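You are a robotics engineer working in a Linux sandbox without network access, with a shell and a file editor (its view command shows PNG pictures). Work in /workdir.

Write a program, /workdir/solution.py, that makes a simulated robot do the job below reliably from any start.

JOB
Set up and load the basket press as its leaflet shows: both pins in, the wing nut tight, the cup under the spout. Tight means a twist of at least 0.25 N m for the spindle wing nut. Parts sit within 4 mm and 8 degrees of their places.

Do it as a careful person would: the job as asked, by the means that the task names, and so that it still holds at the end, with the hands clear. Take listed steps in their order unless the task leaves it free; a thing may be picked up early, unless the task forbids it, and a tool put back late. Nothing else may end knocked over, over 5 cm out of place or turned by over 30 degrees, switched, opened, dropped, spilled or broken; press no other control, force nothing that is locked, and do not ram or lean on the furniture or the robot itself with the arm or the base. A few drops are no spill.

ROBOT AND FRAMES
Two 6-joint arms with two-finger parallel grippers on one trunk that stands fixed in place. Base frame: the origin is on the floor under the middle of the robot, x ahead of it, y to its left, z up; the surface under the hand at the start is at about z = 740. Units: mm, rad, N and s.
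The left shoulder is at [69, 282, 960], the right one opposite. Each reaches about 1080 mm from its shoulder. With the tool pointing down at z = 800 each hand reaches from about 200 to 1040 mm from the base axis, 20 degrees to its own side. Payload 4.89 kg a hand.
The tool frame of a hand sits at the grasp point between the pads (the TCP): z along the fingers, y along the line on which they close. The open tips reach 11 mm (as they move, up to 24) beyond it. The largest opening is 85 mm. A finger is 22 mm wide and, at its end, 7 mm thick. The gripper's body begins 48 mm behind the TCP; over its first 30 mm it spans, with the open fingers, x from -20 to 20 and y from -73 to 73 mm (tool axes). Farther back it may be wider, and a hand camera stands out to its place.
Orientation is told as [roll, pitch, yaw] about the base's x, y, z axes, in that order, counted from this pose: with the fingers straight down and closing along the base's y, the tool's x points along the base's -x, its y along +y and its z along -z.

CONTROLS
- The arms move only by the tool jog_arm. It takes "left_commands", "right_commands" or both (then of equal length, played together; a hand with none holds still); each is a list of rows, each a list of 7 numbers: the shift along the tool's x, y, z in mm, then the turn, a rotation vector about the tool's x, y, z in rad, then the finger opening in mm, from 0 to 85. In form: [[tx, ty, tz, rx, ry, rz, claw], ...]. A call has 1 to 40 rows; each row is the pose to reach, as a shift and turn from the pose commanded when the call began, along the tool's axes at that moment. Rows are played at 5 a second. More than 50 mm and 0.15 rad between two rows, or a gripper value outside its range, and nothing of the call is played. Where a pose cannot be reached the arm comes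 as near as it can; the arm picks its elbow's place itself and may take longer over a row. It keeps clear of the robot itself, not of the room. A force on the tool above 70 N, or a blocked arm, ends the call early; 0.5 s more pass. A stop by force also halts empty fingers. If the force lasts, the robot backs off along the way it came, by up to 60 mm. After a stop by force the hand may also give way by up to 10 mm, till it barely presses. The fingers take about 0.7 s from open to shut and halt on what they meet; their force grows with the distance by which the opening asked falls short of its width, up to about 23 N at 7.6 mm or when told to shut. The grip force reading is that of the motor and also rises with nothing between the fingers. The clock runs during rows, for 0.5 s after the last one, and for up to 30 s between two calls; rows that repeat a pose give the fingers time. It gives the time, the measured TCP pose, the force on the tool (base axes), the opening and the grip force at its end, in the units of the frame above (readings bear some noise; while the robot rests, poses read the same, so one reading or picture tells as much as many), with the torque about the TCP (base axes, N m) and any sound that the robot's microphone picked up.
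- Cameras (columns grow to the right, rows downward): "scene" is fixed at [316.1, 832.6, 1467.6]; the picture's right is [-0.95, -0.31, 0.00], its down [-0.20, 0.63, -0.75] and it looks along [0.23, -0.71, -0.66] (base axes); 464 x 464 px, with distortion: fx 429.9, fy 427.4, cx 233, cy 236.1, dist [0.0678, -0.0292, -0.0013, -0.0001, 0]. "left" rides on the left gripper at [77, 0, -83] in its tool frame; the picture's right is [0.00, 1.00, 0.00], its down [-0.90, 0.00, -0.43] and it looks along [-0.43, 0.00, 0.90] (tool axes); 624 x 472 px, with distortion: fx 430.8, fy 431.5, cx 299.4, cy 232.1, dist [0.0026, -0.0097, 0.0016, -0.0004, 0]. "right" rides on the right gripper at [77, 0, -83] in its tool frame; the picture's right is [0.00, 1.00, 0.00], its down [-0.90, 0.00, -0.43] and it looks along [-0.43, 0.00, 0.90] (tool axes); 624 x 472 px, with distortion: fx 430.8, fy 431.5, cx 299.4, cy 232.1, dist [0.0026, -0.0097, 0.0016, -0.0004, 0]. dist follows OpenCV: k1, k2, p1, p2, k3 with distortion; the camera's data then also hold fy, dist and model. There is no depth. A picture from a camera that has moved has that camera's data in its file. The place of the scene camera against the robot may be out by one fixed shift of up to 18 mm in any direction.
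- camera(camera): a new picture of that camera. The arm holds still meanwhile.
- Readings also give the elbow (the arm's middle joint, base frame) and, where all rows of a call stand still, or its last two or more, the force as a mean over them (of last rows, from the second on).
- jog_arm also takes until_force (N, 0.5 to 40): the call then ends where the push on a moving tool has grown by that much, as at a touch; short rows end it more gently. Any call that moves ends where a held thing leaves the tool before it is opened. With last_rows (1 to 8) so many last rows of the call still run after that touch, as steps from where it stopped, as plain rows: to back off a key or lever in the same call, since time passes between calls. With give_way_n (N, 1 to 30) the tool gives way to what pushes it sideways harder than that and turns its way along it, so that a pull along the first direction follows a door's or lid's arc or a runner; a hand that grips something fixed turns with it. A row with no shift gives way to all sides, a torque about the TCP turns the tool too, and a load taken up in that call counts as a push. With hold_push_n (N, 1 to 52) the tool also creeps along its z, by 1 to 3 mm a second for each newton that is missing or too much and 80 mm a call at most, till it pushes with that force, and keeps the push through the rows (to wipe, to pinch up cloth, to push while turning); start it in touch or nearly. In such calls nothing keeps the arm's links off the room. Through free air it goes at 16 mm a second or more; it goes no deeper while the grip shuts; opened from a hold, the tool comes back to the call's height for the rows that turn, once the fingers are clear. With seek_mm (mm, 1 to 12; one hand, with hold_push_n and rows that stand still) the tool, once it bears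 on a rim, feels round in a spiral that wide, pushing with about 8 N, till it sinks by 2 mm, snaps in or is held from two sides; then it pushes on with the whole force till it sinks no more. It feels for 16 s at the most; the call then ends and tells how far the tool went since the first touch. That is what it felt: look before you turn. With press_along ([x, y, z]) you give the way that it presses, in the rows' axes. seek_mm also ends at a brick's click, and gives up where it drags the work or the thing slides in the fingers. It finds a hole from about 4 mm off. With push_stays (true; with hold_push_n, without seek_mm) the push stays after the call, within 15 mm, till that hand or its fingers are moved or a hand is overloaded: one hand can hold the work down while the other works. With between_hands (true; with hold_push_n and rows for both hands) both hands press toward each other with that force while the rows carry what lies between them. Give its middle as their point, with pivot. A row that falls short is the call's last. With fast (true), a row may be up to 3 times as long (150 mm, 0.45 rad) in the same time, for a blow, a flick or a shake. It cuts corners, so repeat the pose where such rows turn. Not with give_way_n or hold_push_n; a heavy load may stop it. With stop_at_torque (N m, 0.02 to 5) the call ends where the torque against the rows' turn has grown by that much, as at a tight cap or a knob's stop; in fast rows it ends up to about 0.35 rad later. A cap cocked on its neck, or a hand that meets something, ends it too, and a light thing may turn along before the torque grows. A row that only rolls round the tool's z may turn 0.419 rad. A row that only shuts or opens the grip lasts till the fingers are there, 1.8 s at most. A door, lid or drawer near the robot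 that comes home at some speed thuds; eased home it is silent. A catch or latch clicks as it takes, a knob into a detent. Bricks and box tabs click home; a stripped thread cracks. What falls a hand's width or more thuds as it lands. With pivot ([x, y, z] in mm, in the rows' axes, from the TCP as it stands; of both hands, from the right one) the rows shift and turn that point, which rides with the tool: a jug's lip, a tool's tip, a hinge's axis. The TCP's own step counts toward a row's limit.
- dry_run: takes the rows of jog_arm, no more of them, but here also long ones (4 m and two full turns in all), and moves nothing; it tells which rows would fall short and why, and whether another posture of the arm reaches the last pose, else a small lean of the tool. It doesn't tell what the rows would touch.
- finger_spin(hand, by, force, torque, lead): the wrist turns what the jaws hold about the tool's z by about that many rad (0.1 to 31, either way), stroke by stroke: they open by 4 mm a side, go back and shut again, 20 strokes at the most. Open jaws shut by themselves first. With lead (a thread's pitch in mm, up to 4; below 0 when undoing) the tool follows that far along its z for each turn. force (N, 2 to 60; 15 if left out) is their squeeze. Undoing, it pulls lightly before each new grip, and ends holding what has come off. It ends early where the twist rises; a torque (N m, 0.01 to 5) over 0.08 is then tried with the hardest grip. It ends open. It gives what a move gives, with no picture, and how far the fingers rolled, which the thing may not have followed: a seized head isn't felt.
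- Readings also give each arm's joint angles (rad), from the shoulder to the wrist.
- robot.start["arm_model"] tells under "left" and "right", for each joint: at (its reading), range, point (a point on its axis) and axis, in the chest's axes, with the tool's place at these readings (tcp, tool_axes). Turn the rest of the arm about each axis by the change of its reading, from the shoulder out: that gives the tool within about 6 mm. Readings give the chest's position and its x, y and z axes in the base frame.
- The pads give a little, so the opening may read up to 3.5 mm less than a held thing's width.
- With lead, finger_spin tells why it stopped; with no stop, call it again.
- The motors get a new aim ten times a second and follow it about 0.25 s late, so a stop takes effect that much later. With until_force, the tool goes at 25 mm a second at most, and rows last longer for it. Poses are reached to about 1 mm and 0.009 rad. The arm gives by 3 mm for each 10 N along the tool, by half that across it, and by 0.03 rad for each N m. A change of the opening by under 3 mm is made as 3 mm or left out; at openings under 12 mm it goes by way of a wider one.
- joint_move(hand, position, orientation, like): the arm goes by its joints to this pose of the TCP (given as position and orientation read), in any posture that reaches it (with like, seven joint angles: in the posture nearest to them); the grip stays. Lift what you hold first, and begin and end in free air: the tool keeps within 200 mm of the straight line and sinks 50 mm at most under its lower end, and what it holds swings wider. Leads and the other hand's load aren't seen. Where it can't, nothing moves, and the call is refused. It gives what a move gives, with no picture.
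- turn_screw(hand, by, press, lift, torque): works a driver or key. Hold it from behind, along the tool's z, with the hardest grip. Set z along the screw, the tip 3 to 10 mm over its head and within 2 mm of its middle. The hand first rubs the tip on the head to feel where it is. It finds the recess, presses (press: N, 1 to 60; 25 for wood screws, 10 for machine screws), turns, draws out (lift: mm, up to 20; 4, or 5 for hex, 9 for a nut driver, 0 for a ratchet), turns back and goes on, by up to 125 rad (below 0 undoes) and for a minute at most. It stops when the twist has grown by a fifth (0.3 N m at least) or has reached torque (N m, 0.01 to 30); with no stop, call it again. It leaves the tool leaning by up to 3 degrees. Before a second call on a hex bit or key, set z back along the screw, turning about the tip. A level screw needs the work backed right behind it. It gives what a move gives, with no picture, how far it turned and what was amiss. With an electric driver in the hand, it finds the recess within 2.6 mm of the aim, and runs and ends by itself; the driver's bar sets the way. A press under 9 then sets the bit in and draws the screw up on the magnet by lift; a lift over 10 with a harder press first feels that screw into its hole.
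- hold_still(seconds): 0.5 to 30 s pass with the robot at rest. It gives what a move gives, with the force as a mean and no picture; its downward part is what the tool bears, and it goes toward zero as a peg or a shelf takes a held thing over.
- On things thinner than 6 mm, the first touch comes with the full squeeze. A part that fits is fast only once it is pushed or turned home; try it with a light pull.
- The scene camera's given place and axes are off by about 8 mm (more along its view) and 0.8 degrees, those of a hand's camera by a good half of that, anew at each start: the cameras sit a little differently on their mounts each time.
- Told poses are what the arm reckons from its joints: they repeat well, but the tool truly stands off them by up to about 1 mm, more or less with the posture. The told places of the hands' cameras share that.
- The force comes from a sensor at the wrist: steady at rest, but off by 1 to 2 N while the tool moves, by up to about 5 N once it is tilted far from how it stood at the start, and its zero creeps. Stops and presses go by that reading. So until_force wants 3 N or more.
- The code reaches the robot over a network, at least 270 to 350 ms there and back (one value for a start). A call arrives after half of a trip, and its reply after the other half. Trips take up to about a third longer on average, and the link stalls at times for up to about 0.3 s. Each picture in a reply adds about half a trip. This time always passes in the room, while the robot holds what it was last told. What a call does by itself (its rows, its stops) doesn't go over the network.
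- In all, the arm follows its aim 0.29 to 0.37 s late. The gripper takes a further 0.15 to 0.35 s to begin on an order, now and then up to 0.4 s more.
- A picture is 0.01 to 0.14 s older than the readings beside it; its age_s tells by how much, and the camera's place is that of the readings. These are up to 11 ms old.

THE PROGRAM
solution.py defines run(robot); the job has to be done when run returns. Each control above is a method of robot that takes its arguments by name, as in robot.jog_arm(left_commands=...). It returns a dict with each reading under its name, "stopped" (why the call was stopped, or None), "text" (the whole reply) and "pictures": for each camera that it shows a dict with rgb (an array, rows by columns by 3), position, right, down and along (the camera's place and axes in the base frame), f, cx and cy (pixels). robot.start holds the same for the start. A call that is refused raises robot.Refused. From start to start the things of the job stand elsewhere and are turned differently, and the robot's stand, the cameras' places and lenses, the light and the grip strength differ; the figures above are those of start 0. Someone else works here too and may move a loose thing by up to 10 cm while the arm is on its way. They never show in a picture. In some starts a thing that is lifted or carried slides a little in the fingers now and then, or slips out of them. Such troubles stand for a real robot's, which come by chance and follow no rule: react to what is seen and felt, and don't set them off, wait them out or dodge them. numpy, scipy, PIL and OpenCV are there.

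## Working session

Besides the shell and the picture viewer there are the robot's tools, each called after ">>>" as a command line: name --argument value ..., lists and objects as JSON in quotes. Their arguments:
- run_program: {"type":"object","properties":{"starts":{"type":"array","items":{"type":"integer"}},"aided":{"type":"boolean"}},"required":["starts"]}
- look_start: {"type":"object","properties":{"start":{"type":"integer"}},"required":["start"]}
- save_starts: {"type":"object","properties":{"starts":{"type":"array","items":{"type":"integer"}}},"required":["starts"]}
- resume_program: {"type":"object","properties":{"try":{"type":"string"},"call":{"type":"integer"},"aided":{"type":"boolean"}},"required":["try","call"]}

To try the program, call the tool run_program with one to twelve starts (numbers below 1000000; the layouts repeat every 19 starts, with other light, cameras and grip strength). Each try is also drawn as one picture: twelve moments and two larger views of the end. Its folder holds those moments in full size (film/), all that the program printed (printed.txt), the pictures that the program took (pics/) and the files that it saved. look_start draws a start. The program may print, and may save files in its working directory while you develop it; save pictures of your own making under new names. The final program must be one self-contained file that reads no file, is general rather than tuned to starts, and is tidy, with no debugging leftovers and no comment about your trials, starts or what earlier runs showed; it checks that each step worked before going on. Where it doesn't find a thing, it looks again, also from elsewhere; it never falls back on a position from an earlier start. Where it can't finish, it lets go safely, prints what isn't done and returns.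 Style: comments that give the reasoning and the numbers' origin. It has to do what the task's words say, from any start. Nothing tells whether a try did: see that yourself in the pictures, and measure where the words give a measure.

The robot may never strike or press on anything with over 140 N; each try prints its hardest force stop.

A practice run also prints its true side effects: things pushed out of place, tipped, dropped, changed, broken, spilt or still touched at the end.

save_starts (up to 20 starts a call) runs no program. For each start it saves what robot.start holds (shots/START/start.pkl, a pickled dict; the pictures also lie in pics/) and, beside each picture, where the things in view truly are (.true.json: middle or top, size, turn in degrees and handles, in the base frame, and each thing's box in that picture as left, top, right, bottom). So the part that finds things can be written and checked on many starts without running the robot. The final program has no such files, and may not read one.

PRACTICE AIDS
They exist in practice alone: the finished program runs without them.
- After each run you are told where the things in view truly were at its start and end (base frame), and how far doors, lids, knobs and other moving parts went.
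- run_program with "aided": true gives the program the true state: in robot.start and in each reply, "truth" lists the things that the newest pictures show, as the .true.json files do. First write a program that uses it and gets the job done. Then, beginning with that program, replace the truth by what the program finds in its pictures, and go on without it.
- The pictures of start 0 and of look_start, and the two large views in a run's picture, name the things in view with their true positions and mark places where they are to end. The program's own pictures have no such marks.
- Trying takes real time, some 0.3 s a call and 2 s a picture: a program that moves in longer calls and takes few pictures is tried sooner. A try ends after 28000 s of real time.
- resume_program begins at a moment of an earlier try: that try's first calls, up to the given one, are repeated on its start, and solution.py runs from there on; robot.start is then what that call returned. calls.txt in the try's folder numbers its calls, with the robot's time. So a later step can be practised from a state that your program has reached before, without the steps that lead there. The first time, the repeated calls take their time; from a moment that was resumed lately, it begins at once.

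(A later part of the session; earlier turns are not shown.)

```bash
cd /workdir; wc -l src/*.py dev/*.py; cat src/a_geom.py src/b_shape.py src/c_kit.py
```

```text
    81 src/a_geom.py
   141 src/b_shape.py
    64 src/c_kit.py
   218 src/d_vision.py
   194 src/e_find.py
   122 src/f_body.py
   238 src/g_arm.py
   189 src/h_plan.py
   304 src/i_job.py
    40 dev/L.py
    12 dev/build.py
    11 dev/e1.py
    38 dev/e2.py
    28 dev/e3.py
    21 dev/fake.py
    19 dev/grip.py
    39 dev/lib0.py
    69 dev/meas.py
    26 dev/meas2.py
    28 dev/meas3.py
    14 dev/montage.py
    40 dev/shapes_try.py
    19 dev/survey.py
    23 dev/t1.py
    13 dev/t2.py
    25 dev/t3.py
    33 dev/t4.py
    11 dev/t5.py
    16 dev/t6.py
    35 dev/t7.py
    14 dev/t8.py
    30 dev/t9.py
    11 dev/tk.py
    28 dev/vis0.py
   101 dev/wrap.py
  2295 total
import functools
import heapq
import itertools

import cv2
import numpy as np
from scipy import fft, ndimage
from scipy.spatial.distance import cdist
from scipy.spatial.transform import Rotation

# --------------------------------------------------------------------------------------
# Poses: 4 x 4 matrices, mm and rad.
# --------------------------------------------------------------------------------------
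UP = np.array([0.0, 0.0, 1.0])
TOOL_DOWN = np.diag([-1.0, 1.0, -1.0, 1.0])  # the tool's axes at roll = pitch = yaw = 0


def pose(position=(0, 0, 0), turn=(0, 0, 0)):
    """A pose from a position and a rotation vector."""
    T = np.eye(4)
    T[:3, :3] = cv2.Rodrigues(np.array(turn, float))[0]
    T[:3, 3] = position
    return T


def flat(x=0.0, y=0.0, z=0.0, yaw=0.0):
    """An upright pose."""
    return pose((x, y, z), (0, 0, yaw))


def inv(T):
    out = np.eye(4)
    out[:3, :3] = T[:3, :3].T
    out[:3, 3] = -T[:3, :3].T @ T[:3, 3]
    return out


def apply(T, points):
    return np.asarray(points, float) @ T[:3, :3].T + T[:3, 3]


def shifted(T, by):
    """The pose moved along the base's axes."""
    out = T.copy()
    out[:3, 3] += by
    return out


def turn_of(T):
    return Rotation.from_matrix(T[:3, :3]).as_rotvec()


def yaw_of(T):
    return np.arctan2(T[1, 0] - T[0, 1], T[0, 0] + T[1, 1])


def tilt_of(T):
    return np.arccos(np.clip(T[2, 2], -1, 1))


def wrap(angle, period=2 * np.pi):
    return (angle + period / 2) % period - period / 2


def unit(v):
    v = np.asarray(v, float)
    return v / np.maximum(np.linalg.norm(v, axis=-1, keepdims=True), 1e-9)


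def gap(A, B):
    """Distance and angle between two poses."""
    D = inv(A) @ B
    return np.linalg.norm(D[:3, 3]), np.linalg.norm(turn_of(D))


def between(A, B, share):
    """The pose part of the way from A to B: straight line, steady turn."""
    D = inv(A) @ B
    return A @ pose(D[:3, 3] * share, turn_of(D) * share)


# --------------------------------------------------------------------------------------
# Shapes: every thing is a few upright solids, which give both its edges and its bulk.
# --------------------------------------------------------------------------------------
def arc(radius, start, end, centre=(0, 0), count=12):
    angles = np.linspace(start, end, count)
    return np.c_[np.cos(angles), np.sin(angles)] * radius + centre


def disc(radius, x=0.0, y=0.0):
    count = int(np.clip(1.5 * radius, 20, 72))
    return arc(radius, 0, 2 * np.pi, (x, y), count + 1)[:-1]


def box(x0, x1, y0, y1):
    return np.array([(x0, y0), (x1, y0), (x1, y1), (x0, y1)], float)


def turned(outline, angle):
    c, s = np.cos(angle), np.sin(angle)
    return outline @ np.array([[c, s], [-s, c]])


def inset(outline, by):
    """The outline with every side moved inward."""
    along = unit(np.roll(outline, -1, 0) - outline)
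    before = np.roll(along, 1, 0)
    corner = (along + before) / (1 + (along * before).sum(1))[:, None]
    return outline + by * corner[:, ::-1] * (-1, 1)


class Solid:
    """An outline (counter-clockwise) drawn upward through levels, perhaps with a hole.

    A level is a height, or a height and how far the outline is drawn in there.
    edges names the edges that show in a picture: t(op), b(ottom), s(ides).
    """

    def __init__(self, outline, *levels, hole=None, edges="tbs"):
        self.outline, self.hole, self.edges = outline, hole, edges
        self.levels = [level if isinstance(level, tuple) else (level, 0.0) for level in levels]

    def edge_rows(self, step):
        """Per edge point: place, direction, and the normals of the two faces that meet there."""
        rows = []

        def add(starts, ends, face_a, face_b):
            for a, b, first, second in zip(starts, ends, face_a, face_b):
                count = max(1, int(np.linalg.norm(b - a) / step + 0.37))
                for share in (np.arange(count) + 0.5) / count:
                    rows.append((*(a + share * (b - a)), *unit(b - a), *first, *second))

        for loop in (self.outline, self.hole):
            if loop is None:
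                continue
            outer = loop is self.outline
            rings = [np.c_[inset(loop, by) if outer else loop[::-1], np.full(len(loop), z)]
                     for z, by in self.levels]
            cap = np.tile(UP, (len(loop), 1))
            faces = [unit(np.cross(np.roll(low, -1, 0) - low, high - low))
                     for low, high in zip(rings, rings[1:])]
            for k, (ring, below, above) in enumerate(zip(rings, [-cap] + faces, faces + [cap])):
                place = "b" if k == 0 else "t" if k == len(faces) else "s"
                if place in self.edges and (outer or place == "t"):
                    add(ring, np.roll(ring, -1, 0), below, above)
            if outer and "s" in self.edges:
                for low, high, face in zip(rings, rings[1:], faces):
                    add(low, high, face, np.roll(face, 1, 0))
        return rows


class Shape:
    PAD = 30.0  # the distance maps reach this far round the shape

    def __init__(self, *solids, step=2.0, cell=0.5):
        self.solids, self.cell = solids, cell
        rows = np.array([row for solid in solids for row in solid.edge_rows(step)]).reshape(-1, 12)
        self.points, self.along, self.face_a, self.face_b = np.split(rows, 4, axis=1)
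        self.sharp = (self.face_a * self.face_b).sum(1) < 0.6  # faces over 53 degrees apart

        # The bulk: one slab between each two levels, as a map of distances to its outline.
        slabs = [(inset(s.outline, max(a[1], b[1])), s.hole, a[0], b[0])
                 for s in solids for a, b in zip(s.levels, s.levels[1:])]
        self.bottoms, self.tops = np.array([slab[2:] for slab in slabs], float).T
        corners = np.vstack([slab[0] for slab in slabs])
        self.low = np.r_[corners.min(0), self.bottoms.min()]
        self.high = np.r_[corners.max(0), self.tops.max()]
        self.middle = (self.low + self.high) / 2
        self.radius = np.linalg.norm(self.high - self.low) / 2
        self.origin = self.low[:2] - self.PAD
        size = np.ceil((self.high[:2] + self.PAD - self.origin) / cell).astype(int)
        self.maps = np.empty((*size, len(slabs)), np.float32)
        for k, (outline, hole, _, _) in enumerate(slabs):
            mask = np.zeros(size[::-1], np.uint8)
            for loop, value in ((outline, 1), (hole, 0)):
                if loop is not None:
                    cells = np.round((loop - self.origin) / cell * 16).astype(np.int32)
                    cv2.fillPoly(mask, [cells], value, shift=4)
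            outside, inside = (cv2.distanceTransform(m, cv2.DIST_L2, cv2.DIST_MASK_PRECISE)
                               for m in (1 - mask, mask))
            self.maps[..., k] = (outside - np.maximum(inside - 1, 0)).T * cell
        # For sight lines: a bit per slab, by place and by height. The slabs are shrunk a
        # little so that an edge does not hide itself.
        bits = 1 << np.arange(len(slabs))
        heights = np.arange(self.low[2], self.high[2] + cell, cell)[:, None]
        self.place_bits = (self.maps < -0.5 * cell) @ bits
        self.height_bits = ((heights >= self.bottoms) & (heights <= self.tops)) @ bits
        self.height_bits[[0, -1]] = 0

    def distance(self, points):
        """Distance of points (in the shape's frame) from the bulk; below 0 inside."""
        cells = np.round((points[:, :2] - self.origin) / self.cell).astype(int)
        held = np.clip(cells, 0, np.array(self.maps.shape[:2]) - 1)
        side = self.maps[held[:, 0], held[:, 1]] + np.hypot(*(cells - held).T)[:, None] * self.cell
        height = np.maximum(self.bottoms - points[:, 2:], points[:, 2:] - self.tops)
        outside = np.hypot(np.maximum(side, 0), np.maximum(height, 0))
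        return (outside + np.minimum(np.maximum(side, height), 0)).min(1)

    def hides(self, points, eye):
        """Which points the bulk hides from the eye (all in the shape's frame)."""
        length = np.linalg.norm(eye - points, axis=1)
        way = unit(eye - points) + 1e-9
        near, far = (self.low - points) / way, (self.high - points) / way
        enter = np.maximum(np.minimum(near, far).max(1), 2 * self.cell)
        leave = np.minimum(np.maximum(near, far).min(1), length)
        hidden = enter < leave
        if hidden.any():
            enter, leave = enter[hidden, None], leave[hidden, None]
            along = np.minimum(enter + np.arange(0, (leave - enter).max(), 2 * self.cell), leave)
            samples = points[hidden, None] + way[hidden, None] * along[..., None]
            x, y, z = np.moveaxis((samples - (*self.origin, self.low[2])) / self.cell + 0.5, -1, 0).astype(int)
            hidden[hidden] = (self.place_bits[x, y] & self.height_bits.take(z, mode="clip")).any(1)
        return hidden

    def seen_from(self, eye):
        """Indices of the edge points that show: creases, and the outlines of round faces."""
        way = eye - self.points
        a, b = (way * self.face_a).sum(1) > 0, (way * self.face_b).sum(1) > 0
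        index = np.flatnonzero(np.where(self.sharp, a | b, a != b))
        return index[~self.hides(self.points[index], eye)]


# --------------------------------------------------------------------------------------
# The kit, in mm. The sizes were measured by fitting these shapes to close pictures.
# The press's frame lies on the table under the spindle, with x away from the spout.
# --------------------------------------------------------------------------------------
BASE_TOP, FLOOR, POST_TOP, SPINDLE_TOP = 6.0, 65.0, 111.5, 196.0
POST_Y, CUP_X = 77.0, -116.6
HALF_HEIGHT, BAG_HEIGHT, BOARD_HEIGHT, BLOCK_HEIGHT, PLATE_HEIGHT = 72.0, 52.0, 14.0, 26.0, 22.0
BLACK_LUG_TOP, SILVER_LUG_TOP = 53.5, 61.0
PIN_SHAFT, PIN_HEAD = 32.0, 17.5
RIM = FLOOR + HALF_HEIGHT

PRESS = Shape(
    Solid(box(-146.4, 92.3, -104, 104), 0, BASE_TOP, edges="t"),
    *(Solid(disc(5.4, x, y), BASE_TOP, 11, edges="t") for x in (-135.9, 80.2) for y in (-93, 93)),
    Solid(disc(27.7, -116.9), BASE_TOP, 7.4, hole=disc(24.2, -116.9), edges="t"),
    Solid(np.vstack([arc(72, -2.93, 2.93, count=68), arc(68.9, 2.93, -2.93, count=68)]),
          FLOOR, 74.6, edges="t"),
    Solid(disc(72), FLOOR - 3, FLOOR, edges=""),
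    Solid(box(-101.6, -68, -14.6, 14.6), FLOOR - 3, 72, edges="t"),
    *(Solid(disc(7.5, 0, y), BASE_TOP, POST_TOP, hole=disc(3.35, 0, y), edges="ts")
      for y in (-POST_Y, POST_Y)),
    Solid(disc(6.9), FLOOR, SPINDLE_TOP - 4, (SPINDLE_TOP + 0.3, 1.8), edges="ts"),
    step=3.0)


def basket_half(lug_top):
    """Ten staves, two hoops, two lugs; x runs from the basket's axis to the middle stave gap."""
    staves = [Solid(turned(box(53.6, 58.9, -6.55, 6.55), (k - 4.5) * np.pi / 10), 0, 71.6, edges="ts")
              for k in range(10)]
    hoop = np.vstack([arc(60.3, -1.53, 1.53, count=40), arc(58.6, 1.53, -1.53, count=40)])
    lugs = [Solid(disc(8.1, 0, y), lug_top - 6.7, lug_top, hole=disc(3.45, 0, y), edges="tb")
            for y in (-POST_Y, POST_Y)]
    return Shape(*staves, Solid(hoop, 10.4, 24.4, edges="tb"), Solid(hoop, 47.3, 61.3, edges="tb"), *lugs)


def mirrored(half_outline):
    """A whole outline from its half with y >= 0."""
    upper = np.array(half_outline, float)
    return np.vstack([upper[:-1], upper[:0:-1] * (1, -1)])


BAG = Shape(Solid(
    mirrored([(48, 0), (47.3, 8), (45, 16), (41.3, 23.5), (36, 30.5), (29.5, 36.8), (22, 41.8), (15, 45),
              (9, 45.8), (4.8, 43), (2.6, 37), (1.8, 28), (1.8, 19), (3, 13.5), (6.3, 9), (9.2, 4.5), (10.2, 0)]),
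    (0, 4.5), (3, 2), (9, 0.6), 26, (41, 0.3), (46.5, 1.5), (50, 3.6), (BAG_HEIGHT, 6)), step=3.0)
BOARD = Shape(Solid(np.vstack([arc(50.2, -1.553, 1.553, count=40), arc(8.6, 1.466, -1.466, count=10)]),
                    0, BOARD_HEIGHT))
BLOCK = Shape(Solid(box(-36.7, 36.7, -10.7, 10.7), 0, BLOCK_HEIGHT))
PLATE = Shape(Solid(disc(33.9), 0, 8.2, hole=disc(7.9), edges="tb"),
              Solid(disc(16), 8.2, PLATE_HEIGHT, hole=disc(7.9)))
NUT = Shape(Solid(disc(14.2), 0, 22, hole=disc(7.4)),
            Solid(box(13.3, 29.6, -3.8, 3.8), 4.7, 22.8), Solid(box(-29.6, -13.3, -3.8, 3.8), 4.7, 22.8))
CUP = Shape(Solid(disc(24), (0, 2.8), (14, 1.9), (28, 0.9), 41.5, hole=disc(22.5)))
PIN = Shape(Solid(disc(7), 0, PIN_HEAD),
            Solid(disc(2.9), (-PIN_SHAFT, 1.5), 5 - PIN_SHAFT, 0, edges="bs"), step=1.5, cell=0.25)
PIN_BLOCK = Shape(Solid(box(-45, 0, -18, 18), 0, 22, hole=disc(3.8, -25), edges="t"),
                  Solid(box(0, 45, -18, 18), 0, 22, hole=disc(3.8, 25), edges="t"))
# A leaflet's easel, drawn lying on its side: a panel that leans back by 30 degrees, a foot
# plate, and the room between them, where its struts stand.
EASEL = Shape(Solid(np.array([(0, 0), (3, 0), (152, 264), (150, 265)], float), -210, 210),
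              Solid(box(0, 193, 0, 2), -210, 210),
              Solid(np.array([(3, 0), (193, 0), (151, 262)], float), -195, 195, edges=""), step=8, cell=1.0)
```

```bash
cd /workdir; cat runs/009_start0/printed.txt | cut -c1-260 | head -220; ls runs/009_start0
```

```text
[1 4s]     jog_arm right 16 {} [ 340.2 -599.7 1140.1] F [ 0.   0.3 -0.4] T [-0.04  0.01  0.  ] op 85.1 0.1 
[2 7s]     jog_arm left 7 {} [ 433.2  456.3 1123.4] F [ 0.  -0.1 -0.6] T [0.02 0.04 0.02] op 85.1 0.0 
[4 11s]     jog_arm left 12 {} [ 441.1  103.  1124.2] F [ 0.1  0.  -0.4] T [0.   0.06 0.01] op 85.1 0.1 
[6 15s]     jog_arm left 14 {} [ 666.8  107.1 1123. ] F [-1.   0.2 -0.7] T [-0.04 -0.09  0.06] op 85.1 0.0 
[8 19s]     jog_arm left 12 {} [ 815.   193.3 1092.1] F [-0.3 -0.7 -0.1] T [ 0.11 -0.04  0.  ] op 85.1 0.0 
[10 22s]     jog_arm left 8 {} [ 782.8  437.5 1106.3] F [ 0.6 -0.8 -0.1] T [0.11 0.09 0.01] op 85.1 0.1 
[12 26s]     jog_arm left 11 {} [ 625.1  479.8 1122.3] F [-0.3  0.1 -0.3] T [ 0.   -0.03  0.02] op 85.1 0.1 
[14 30s]     jog_arm left 12 {} [ 340.   598.8 1139.7] F [0.5 0.  0.3] T [0.02 0.07 0.  ] op 85.1 0.0 
[15 32s]     jog_arm right 7 {} [ 433.5 -456.7 1121.3] F [-0.2 -0.6 -0.3] T [ 0.08 -0.02  0.01] op 85.1 0.0 
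[17 36s]     jog_arm right 12 {} [ 442.8 -103.7 1121.5] F [-0.7 -0.7 -0.6] T [ 0.01 -0.09 -0.01] op 85.1 0.0 
[19 40s]     jog_arm right 14 {} [ 667.3 -107.  1123.2] F [ 0.3  0.  -0.5] T [0.03 0.09 0.03] op 85.1 0.0 
[21 44s]     jog_arm right 12 {} [ 816.3 -193.  1091.2] F [-0.2  0.3 -0.1] T [-0.04 -0.02 -0.01] op 85.1 0.2 
[23 48s]     jog_arm right 8 {} [ 783.5 -438.8 1104.2] F [-0.1  0.4 -0.1] T [-0.04  0.    0.  ] op 85.1 0.0 
[25 51s]     jog_arm right 11 {} [ 625.1 -481.4 1120.5] F [ 1.1  0.5 -0.1] T [-0.02  0.17  0.05] op 85.1 0.1 
[26 51s] calibrate 12 sup 0.82 [634.79  61.75 738.83] [-0.  0. -0.] [(array([ 0.73,  0.64, -6.3 ]), array([ 0.05, -1.02,  0.9 ])), (array([ 6.69, -1.05, -6.69]), array([-0.73, -0.53,  0.78]))]
[27 60s]     jog_arm right 14 {} [602.8 -66.  961.6] F [2.3 0.9 1.4] T [-0.15  0.25  0.38] op 85.1 0.0 
[29 66s]     jog_arm right 23 {} [547.5  28.4 868.8] F [-0.1 -0.3 -0.6] T [ 0.   -0.03 -0.01] op 85.1 0.1 
[30 70s]     jog_arm right 15 {} [501.6 131.2 961.6] F [-0.5  0.2  0.2] T [-0.04 -0.02 -0.04] op 85.1 0.0 
[32 75s]     jog_arm right 13 {} [686.8  67.6 991.3] F [-0.5 -0.6 -0.5] T [ 0.07 -0.05 -0.02] op 85.1 0.1 
[34 81s]     jog_arm right 22 {} [640.3 109.6 990.6] F [ 0.2 -0.4 -0.3] T [ 0.04  0.03 -0.01] op 85.1 0.0 
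[35 85s]     jog_arm right 17 {} [604.6 138.6 991.3] F [-0.2 -0.2 -0.2] T [ 0.02 -0.03  0.  ] op 85.1 0.0 
[37 93s]     jog_arm right 31 {} [ 339.2 -598.7 1143.7] F [ 0.3  0.1 -0.2] T [-0.02  0.06 -0.01] op 85.1 0.0 
[38 98s]     jog_arm left 19 {} [539.9 102.2 990.7] F [-0.6  0.5  0.2] T [-0.06 -0.07 -0.01] op 85.1 0.0 
[40 104s]     jog_arm left 23 {} [649.4  -7.6 992.9] F [0.2 0.1 0.1] T [-0.02  0.03  0.01] op 85.1 0.1 
[42 108s]     jog_arm left 15 {} [673.7 173.  964.9] F [-1.3  0.5 -1.4] T [-0.15 -0.03  0.17] op 85.1 0.0 
[44 115s]     jog_arm left 24 {} [572.8  46.8 986.9] F [0.6 0.1 0.6] T [-0.04  0.11  0.02] op 85.1 0.0 
[45 118s]     jog_arm left 11 {} [499.   -2.8 963.9] F [0.7 0.8 0.5] T [-0.08  0.12 -0.07] op 85.1 0.1 
[46 118s] calibrate 20 sup 0.73 [635.39  61.14 740.22] [ 0.    0.   -0.04] [(array([-1.51,  1.82, -8.64]), array([ 0.21, -0.64,  0.78])), (array([ 6.06, -1.  , -7.32]), array([-0.79, -0.42,  1.04]))]
[46 118s]   find silver-hooped half [(np.float64(0.64), array([613., 276., 776.])), (np.float64(0.22), array([622., 278., 776.])), (np.float64(0.19), array([606., 276., 776.]))]
[46 118s]   find black-hooped half [(np.float64(0.66), array([758., 400., 776.])), (np.float64(0.66), array([758., 400., 776.])), (np.float64(0.25), array([746., 395., 776.]))]
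[46 118s]   find mash bag [(np.float64(0.61), array([408., 445., 766.])), (np.float64(0.6), array([406., 446., 766.])), (np.float64(0.4), array([494., 274., 766.]))]
[46 118s]   find half-moon board [(np.float64(0.72), array([ 409., -185.,  747.])), (np.float64(0.6), array([ 517., -108.,  747.])), (np.float64(0.33), array([ 722., -249.,  747.]))]
[46 118s]   find thrust plate [(np.float64(0.62), array([ 603., -197.,  751.]))]
[46 118s]   find wing nut [(np.float64(0.55), array([ 638., -100.,  752.])), (np.float64(0.38), array([722., 526., 752.])), (np.float64(0.36), array([638., 526., 752.]))]
[46 118s]   find cup [(np.float64(0.58), array([577., 453., 761.]))]
[46 118s]   find pin [(np.float64(0.51), array([ 495., -269.,  747.])), (np.float64(0.51), array([ 798., -197.,  747.])), (np.float64(0.26), array([534., 661., 747.]))]
[46 118s]   find pin block [(np.float64(0.54), array([ 715., -254.,  751.])), (np.float64(0.54), array([ 715., -254.,  751.])), (np.float64(0.36), array([ 715., -232.,  751.]))]
[46 118s]   find press block [(np.float64(0.6), array([436., -90., 753.])), (np.float64(0.5), array([365.,  53., 753.])), (np.float64(0.36), array([ 757., -542.,  753.]))]
[46 118s] survey [(array([879.,  65., 872.]), 0), (array([ 571., -558.,  873.]), 180), (array([989., 737., 873.]), -90)] (42.0s)
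[47 150s]     jog_arm left 1 {} [499.1  -2.8 963.8] F [0.6 0.7 0.5] T [-0.07  0.1  -0.07] op 85.1 0.1 
[47 150s] ===== 0 black-hooped half real 151s
[47 150s] choose black-hooped half: at [758. 400. 776.] left w7.5 cost 1.15 lean 36 G [55.99  9.88 83.47] [ -87.21 -120.03  -28.33] direct True (1.4s)
[48 156s]     jog_arm left 22 {} [818.3 394.6 892.8] F [ 0.5 -0.3 -0.9] T [0.06 0.14 0.02] op 85.1 0.1 
[49 156s]   fit black-hooped half 1v sup 0.83 moved [ 0.63 -0.28 -0.13] [-0.    0.   -0.08]
[50 159s]     jog_arm left 2 {} [803.1 405.6 868.2] F [ 0.6 -0.2 -1. ] T [0.05 0.15 0.04] op 21.5 0.2 
[51 160s]     jog_arm left 2 {} [804.1 406.  868.1] F [ 1.1 -0.7 -0.8] T [0.1  0.21 0.03] op 21.5 0.2 
[52 162s]     jog_arm left 2 {} [803.1 405.5 868.2] F [ 0.9 -0.7 -1. ] T [0.12 0.19 0.02] op 21.5 0.1 
[53 163s]     jog_arm left 2 {} [804.1 405.9 867.1] F [ 0.8 -0.3 -0.6] T [0.05 0.15 0.04] op 21.5 0.0 
[54 166s]     jog_arm left 10 {'until_force': 6} [780.2 422.4 829.1] F [ 0.5 -0.5 -0.4] T [0.06 0.11 0.01] op 21.5 0.1 
[55 168s]     jog_arm left 4 {'until_force': 6} [777.7 424.6 823.2] F [ 0.7 -0.5 -0.7] T [0.08 0.15 0.04] op 21.5 0.1 
[56 170s]     jog_arm left 3 {} [777.7 424.6 823.3] F [ 0.6 -0.3 -0.5] T [0.09 0.09 0.02] op 7.0 23.2 
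[57 172s]     jog_arm left 4 {} [777.5 424.7 835.4] F [ 0.4 -0.5 -2. ] T [0.12 0.14 0.  ] op 7.0 22.8 
[58 174s]     jog_arm left 5 {} [777.6 425.  923.5] F [ 0.8 -0.3 -2.2] T [0.11 0.2  0.04] op 7.0 22.9 
[58 174s] take opening 7.0 squeeze 22.9 force [ 0.8 -0.3 -2.2] (0.2s)
[59 178s]     jog_arm left 15 {} [ 691.5   71.2 1038.1] F [ 0.9 -0.5 -1.2] T [0.08 0.13 0.06] op 7.0 22.5 
[60 178s]   fit black-hooped half 1v sup 0.78 moved [-0.01 -0.08  0.38] [-0.36  0.51 -0.22]
[60 178s]   fit press 1v sup 0.79 moved [ 0.11  0.23 -0.07] [ 0. -0. -0.]
[61 180s]     jog_arm left 1 {} [ 692.    71.1 1036.6] F [ 0.8 -0.6 -1.4] T [0.09 0.12 0.05] op 7.0 23.0 
[62 186s]     jog_arm left 26 {'until_force': 5} [690.1  70.4 910.5] F [ 0.9 -0.5 -0.6] T [0.02 0.11 0.06] op 7.0 22.7 
[63 189s]     jog_arm left 5 {'until_force': 5} [691.   71.  896.4] F [ 1.2 -0.1 -1.3] T [0.03 0.15 0.09] op 7.0 22.7 
[64 189s]   fit black-hooped half 1v sup 0.76 moved [ 0.08  0.38 -0.19] [-0.01  0.14 -0.05]
[64 189s]   fit press 1v sup 0.65 moved [ 0.4  -0.5  -0.21] [0.   0.   0.04]
[65 191s]     jog_arm left 2 {} [691.4  70.1 896.6] F [ 1.   0.2 -1.1] T [-0.02  0.13  0.08] op 7.0 23.1 
[66 192s]     jog_arm left 2 {} [691.3  70.2 896.2] F [ 0.9 -0.5 -1.1] T [0.06 0.12 0.07] op 7.0 22.4 
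[67 193s]     jog_arm left 2 {} [691.   69.5 896.5] F [ 1.  -0.3 -1.2] T [0.04 0.13 0.08] op 7.0 22.6 
[68 195s]     jog_arm left 2 {'until_force': 4} [691.4  69.5 891.4] F [ 0.8 -0.2 -1. ] T [0.02 0.11 0.06] op 7.0 23.3 
[69 197s]     jog_arm left 7 {'until_force': 3} [691.1  69.5 889.5] F [0.7 0.  0. ] T [0.02 0.1  0.07] op 7.0 23.1 stopped in row 6 (left hand): the force on the tool changed by as much
[69 197s] touch_down 1.08 force [0.7 0.  0. ] (0.0s)
[70 199s]     jog_arm left 3 {} [691.1  69.5 889.5] F [ 0.7  0.  -0.2] T [0.   0.1  0.06] op 14.4 0.1 
[71 200s]     jog_arm left 3 {} [691.1  69.6 909.2] F [ 0.6 -0.6 -0.7] T [0.11 0.11 0.03] op 14.4 0.1 
[72 203s]     jog_arm left 6 {} [ 690.4   70.  1037.4] F [ 1.1 -0.3 -0.8] T [0.08 0.17 0.07] op 14.4 0.1 
[73 205s]     jog_arm left 4 {} [676.2  17.7 968.6] F [ 1.  -0.3 -0.5] T [0.05 0.17 0.07] op 85.1 0.0 
[75 211s]     jog_arm left 26 {} [669.6 117.9 966.6] F [-1.   1.2 -0.2] T [-0.1  -0.13  0.01] op 85.1 0.0 
[76 214s]     jog_arm left 8 {} [603.5 136.6 944.3] F [-1.4  1.9  0.1] T [-0.09 -0.11  0.02] op 85.1 0.1 
[77 214s]   fit press 2v sup 0.77 moved [ 0.22  0.21 -0.38] [0.   0.   0.02]
[77 214s]   fit black-hooped half 2v sup 0.72 moved [-0.46  1.05 -0.26] [ 0.14  0.01 -0.2 ]
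[77 214s] check black-hooped half sup 0.72 [-0.29  0.53 -0.09] [ 0.14  0.01 -0.18] (0.6s)
[78 216s]     jog_arm left 1 {} [603.5 136.6 944.2] F [-1.4  1.6  0.1] T [-0.07 -0.12  0.03] op 85.1 0.0 
[78 216s] ===== 1 silver-hooped half real 228s
[78 216s] choose silver-hooped half: at [613. 276. 776.] left w7.5 cost 1.15 lean 36 G [55.99  9.88 83.47] [ -87.21 -120.03  -28.33] direct True (2.9s)
[79 221s]     jog_arm left 7 {} [569.9 318.1 892.7] F [-1.5  0.9 -0.1] T [-0.06 -0.17  0.09] op 85.1 0.0 
[80 221s]   fit silver-hooped half 1v sup 0.84 moved [ 0.1   0.77 -0.15] [ 0.  -0.  -0.1]
[81 224s]     jog_arm left 2 {} [575.8 300.9 867.3] F [-0.9  1.4  0.5] T [-0.08 -0.09  0.04] op 21.5 0.1 
[82 225s]     jog_arm left 2 {} [575.3 302.  868.4] F [-0.8  0.8  0.4] T [-0.02 -0.1   0.05] op 21.5 0.0 
[83 227s]     jog_arm left 2 {} [574.8 301.  868.4] F [-0.9  1.1  0.2] T [-0.07 -0.09  0.04] op 21.5 0.1 
[84 228s]     jog_arm left 2 {} [574.8 301.1 868.4] F [-0.8  0.9  0.1] T [-0.04 -0.08  0.04] op 21.5 0.0 
[85 231s]     jog_arm left 10 {'until_force': 6} [582.9 273.4 828.2] F [-0.6  0.9  0.2] T [-0.05 -0.07  0.03] op 21.5 0.1 
[86 233s]     jog_arm left 3 {'until_force': 6} [582.4 270.1 823.4] F [-1.2  1.   0.2] T [-0.05 -0.13  0.08] op 21.5 0.1 
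[87 235s]     jog_arm left 3 {} [582.3 270.1 823.4] F [-1.3  0.7  0.2] T [-0.03 -0.09  0.07] op 7.0 22.9 
[88 237s]     jog_arm left 4 {} [582.1 270.1 835.3] F [-1.   1.2 -0.8] T [-0.09 -0.09  0.05] op 7.0 23.1 
[89 239s]     jog_arm left 5 {} [582.5 270.1 923.2] F [-1.1  1.2 -0.2] T [-0.11 -0.13  0.06] op 0.0 18.2 stopped in row 5 (left hand): the held thing left the tool; the comman
[89 239s] take opening 0.0 squeeze 18.2 force [-1.1  1.2 -0.2] (0.2s)
[90 243s]     jog_arm left 15 {} [ 579.3   51.2 1036.7] F [-1.   1.   0.5] T [-0.03 -0.11  0.06] op 0.0 18.4 
[91 243s]   fit silver-hooped half 1v sup 0.14 moved [ 0.51 -1.35 -0.31] [-1.74 -0.55 -0.14]
[91 243s]   fit silver-hooped half 1v sup 0.16 moved [-0.58 -1.   -1.15] [-20.1   -5.12   2.5 ]
silver-hooped half: the silver-hooped half does not lie in the fingers as it should
Traceback (most recent call last):
  File "solution.py", line 1651, in run
    try: _run(robot)
         ~~~~^^^^^^^
  File "solution.py", line 1551, in run
    job.fill(place)
    ~~~~~~~~^^^^^^^
  File "solution.py", line 1644, in fill
    return _fill(job, place, *a)
  File "solution.py", line 1537, in fill
    self.set_in(arm, place, target)
    ~~~~~~~~~~~^^^^^^^^^^^^^^^^^^^^
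  File "solution.py", line 1494, in set_in
    press = self.see_press([self.see_hold(arm)])
                            ~~~~~~~~~~~~~^^^^^
  File "solution.py", line 1456, in see_hold
    raise Trouble(f"the {thing.kind.name} does not lie in the fingers as it should")
<run_path>.Trouble: the silver-hooped half does not lie in the fingers as it should

[91 243s] end, real 263s cpu 49s
calls.txt
film
film.png
fit_049_000_half.png
fit_060_001_half.png
fit_060_002_press.png
fit_064_003_half.png
fit_064_004_press.png
fit_077_005_press.png
fit_077_006_half.png
fit_080_007_half.png
fit_091_008_half.png
fit_091_009_half.png
log.pkl
pics
printed.txt
solution.py
state0.pkl
state1.pkl
```

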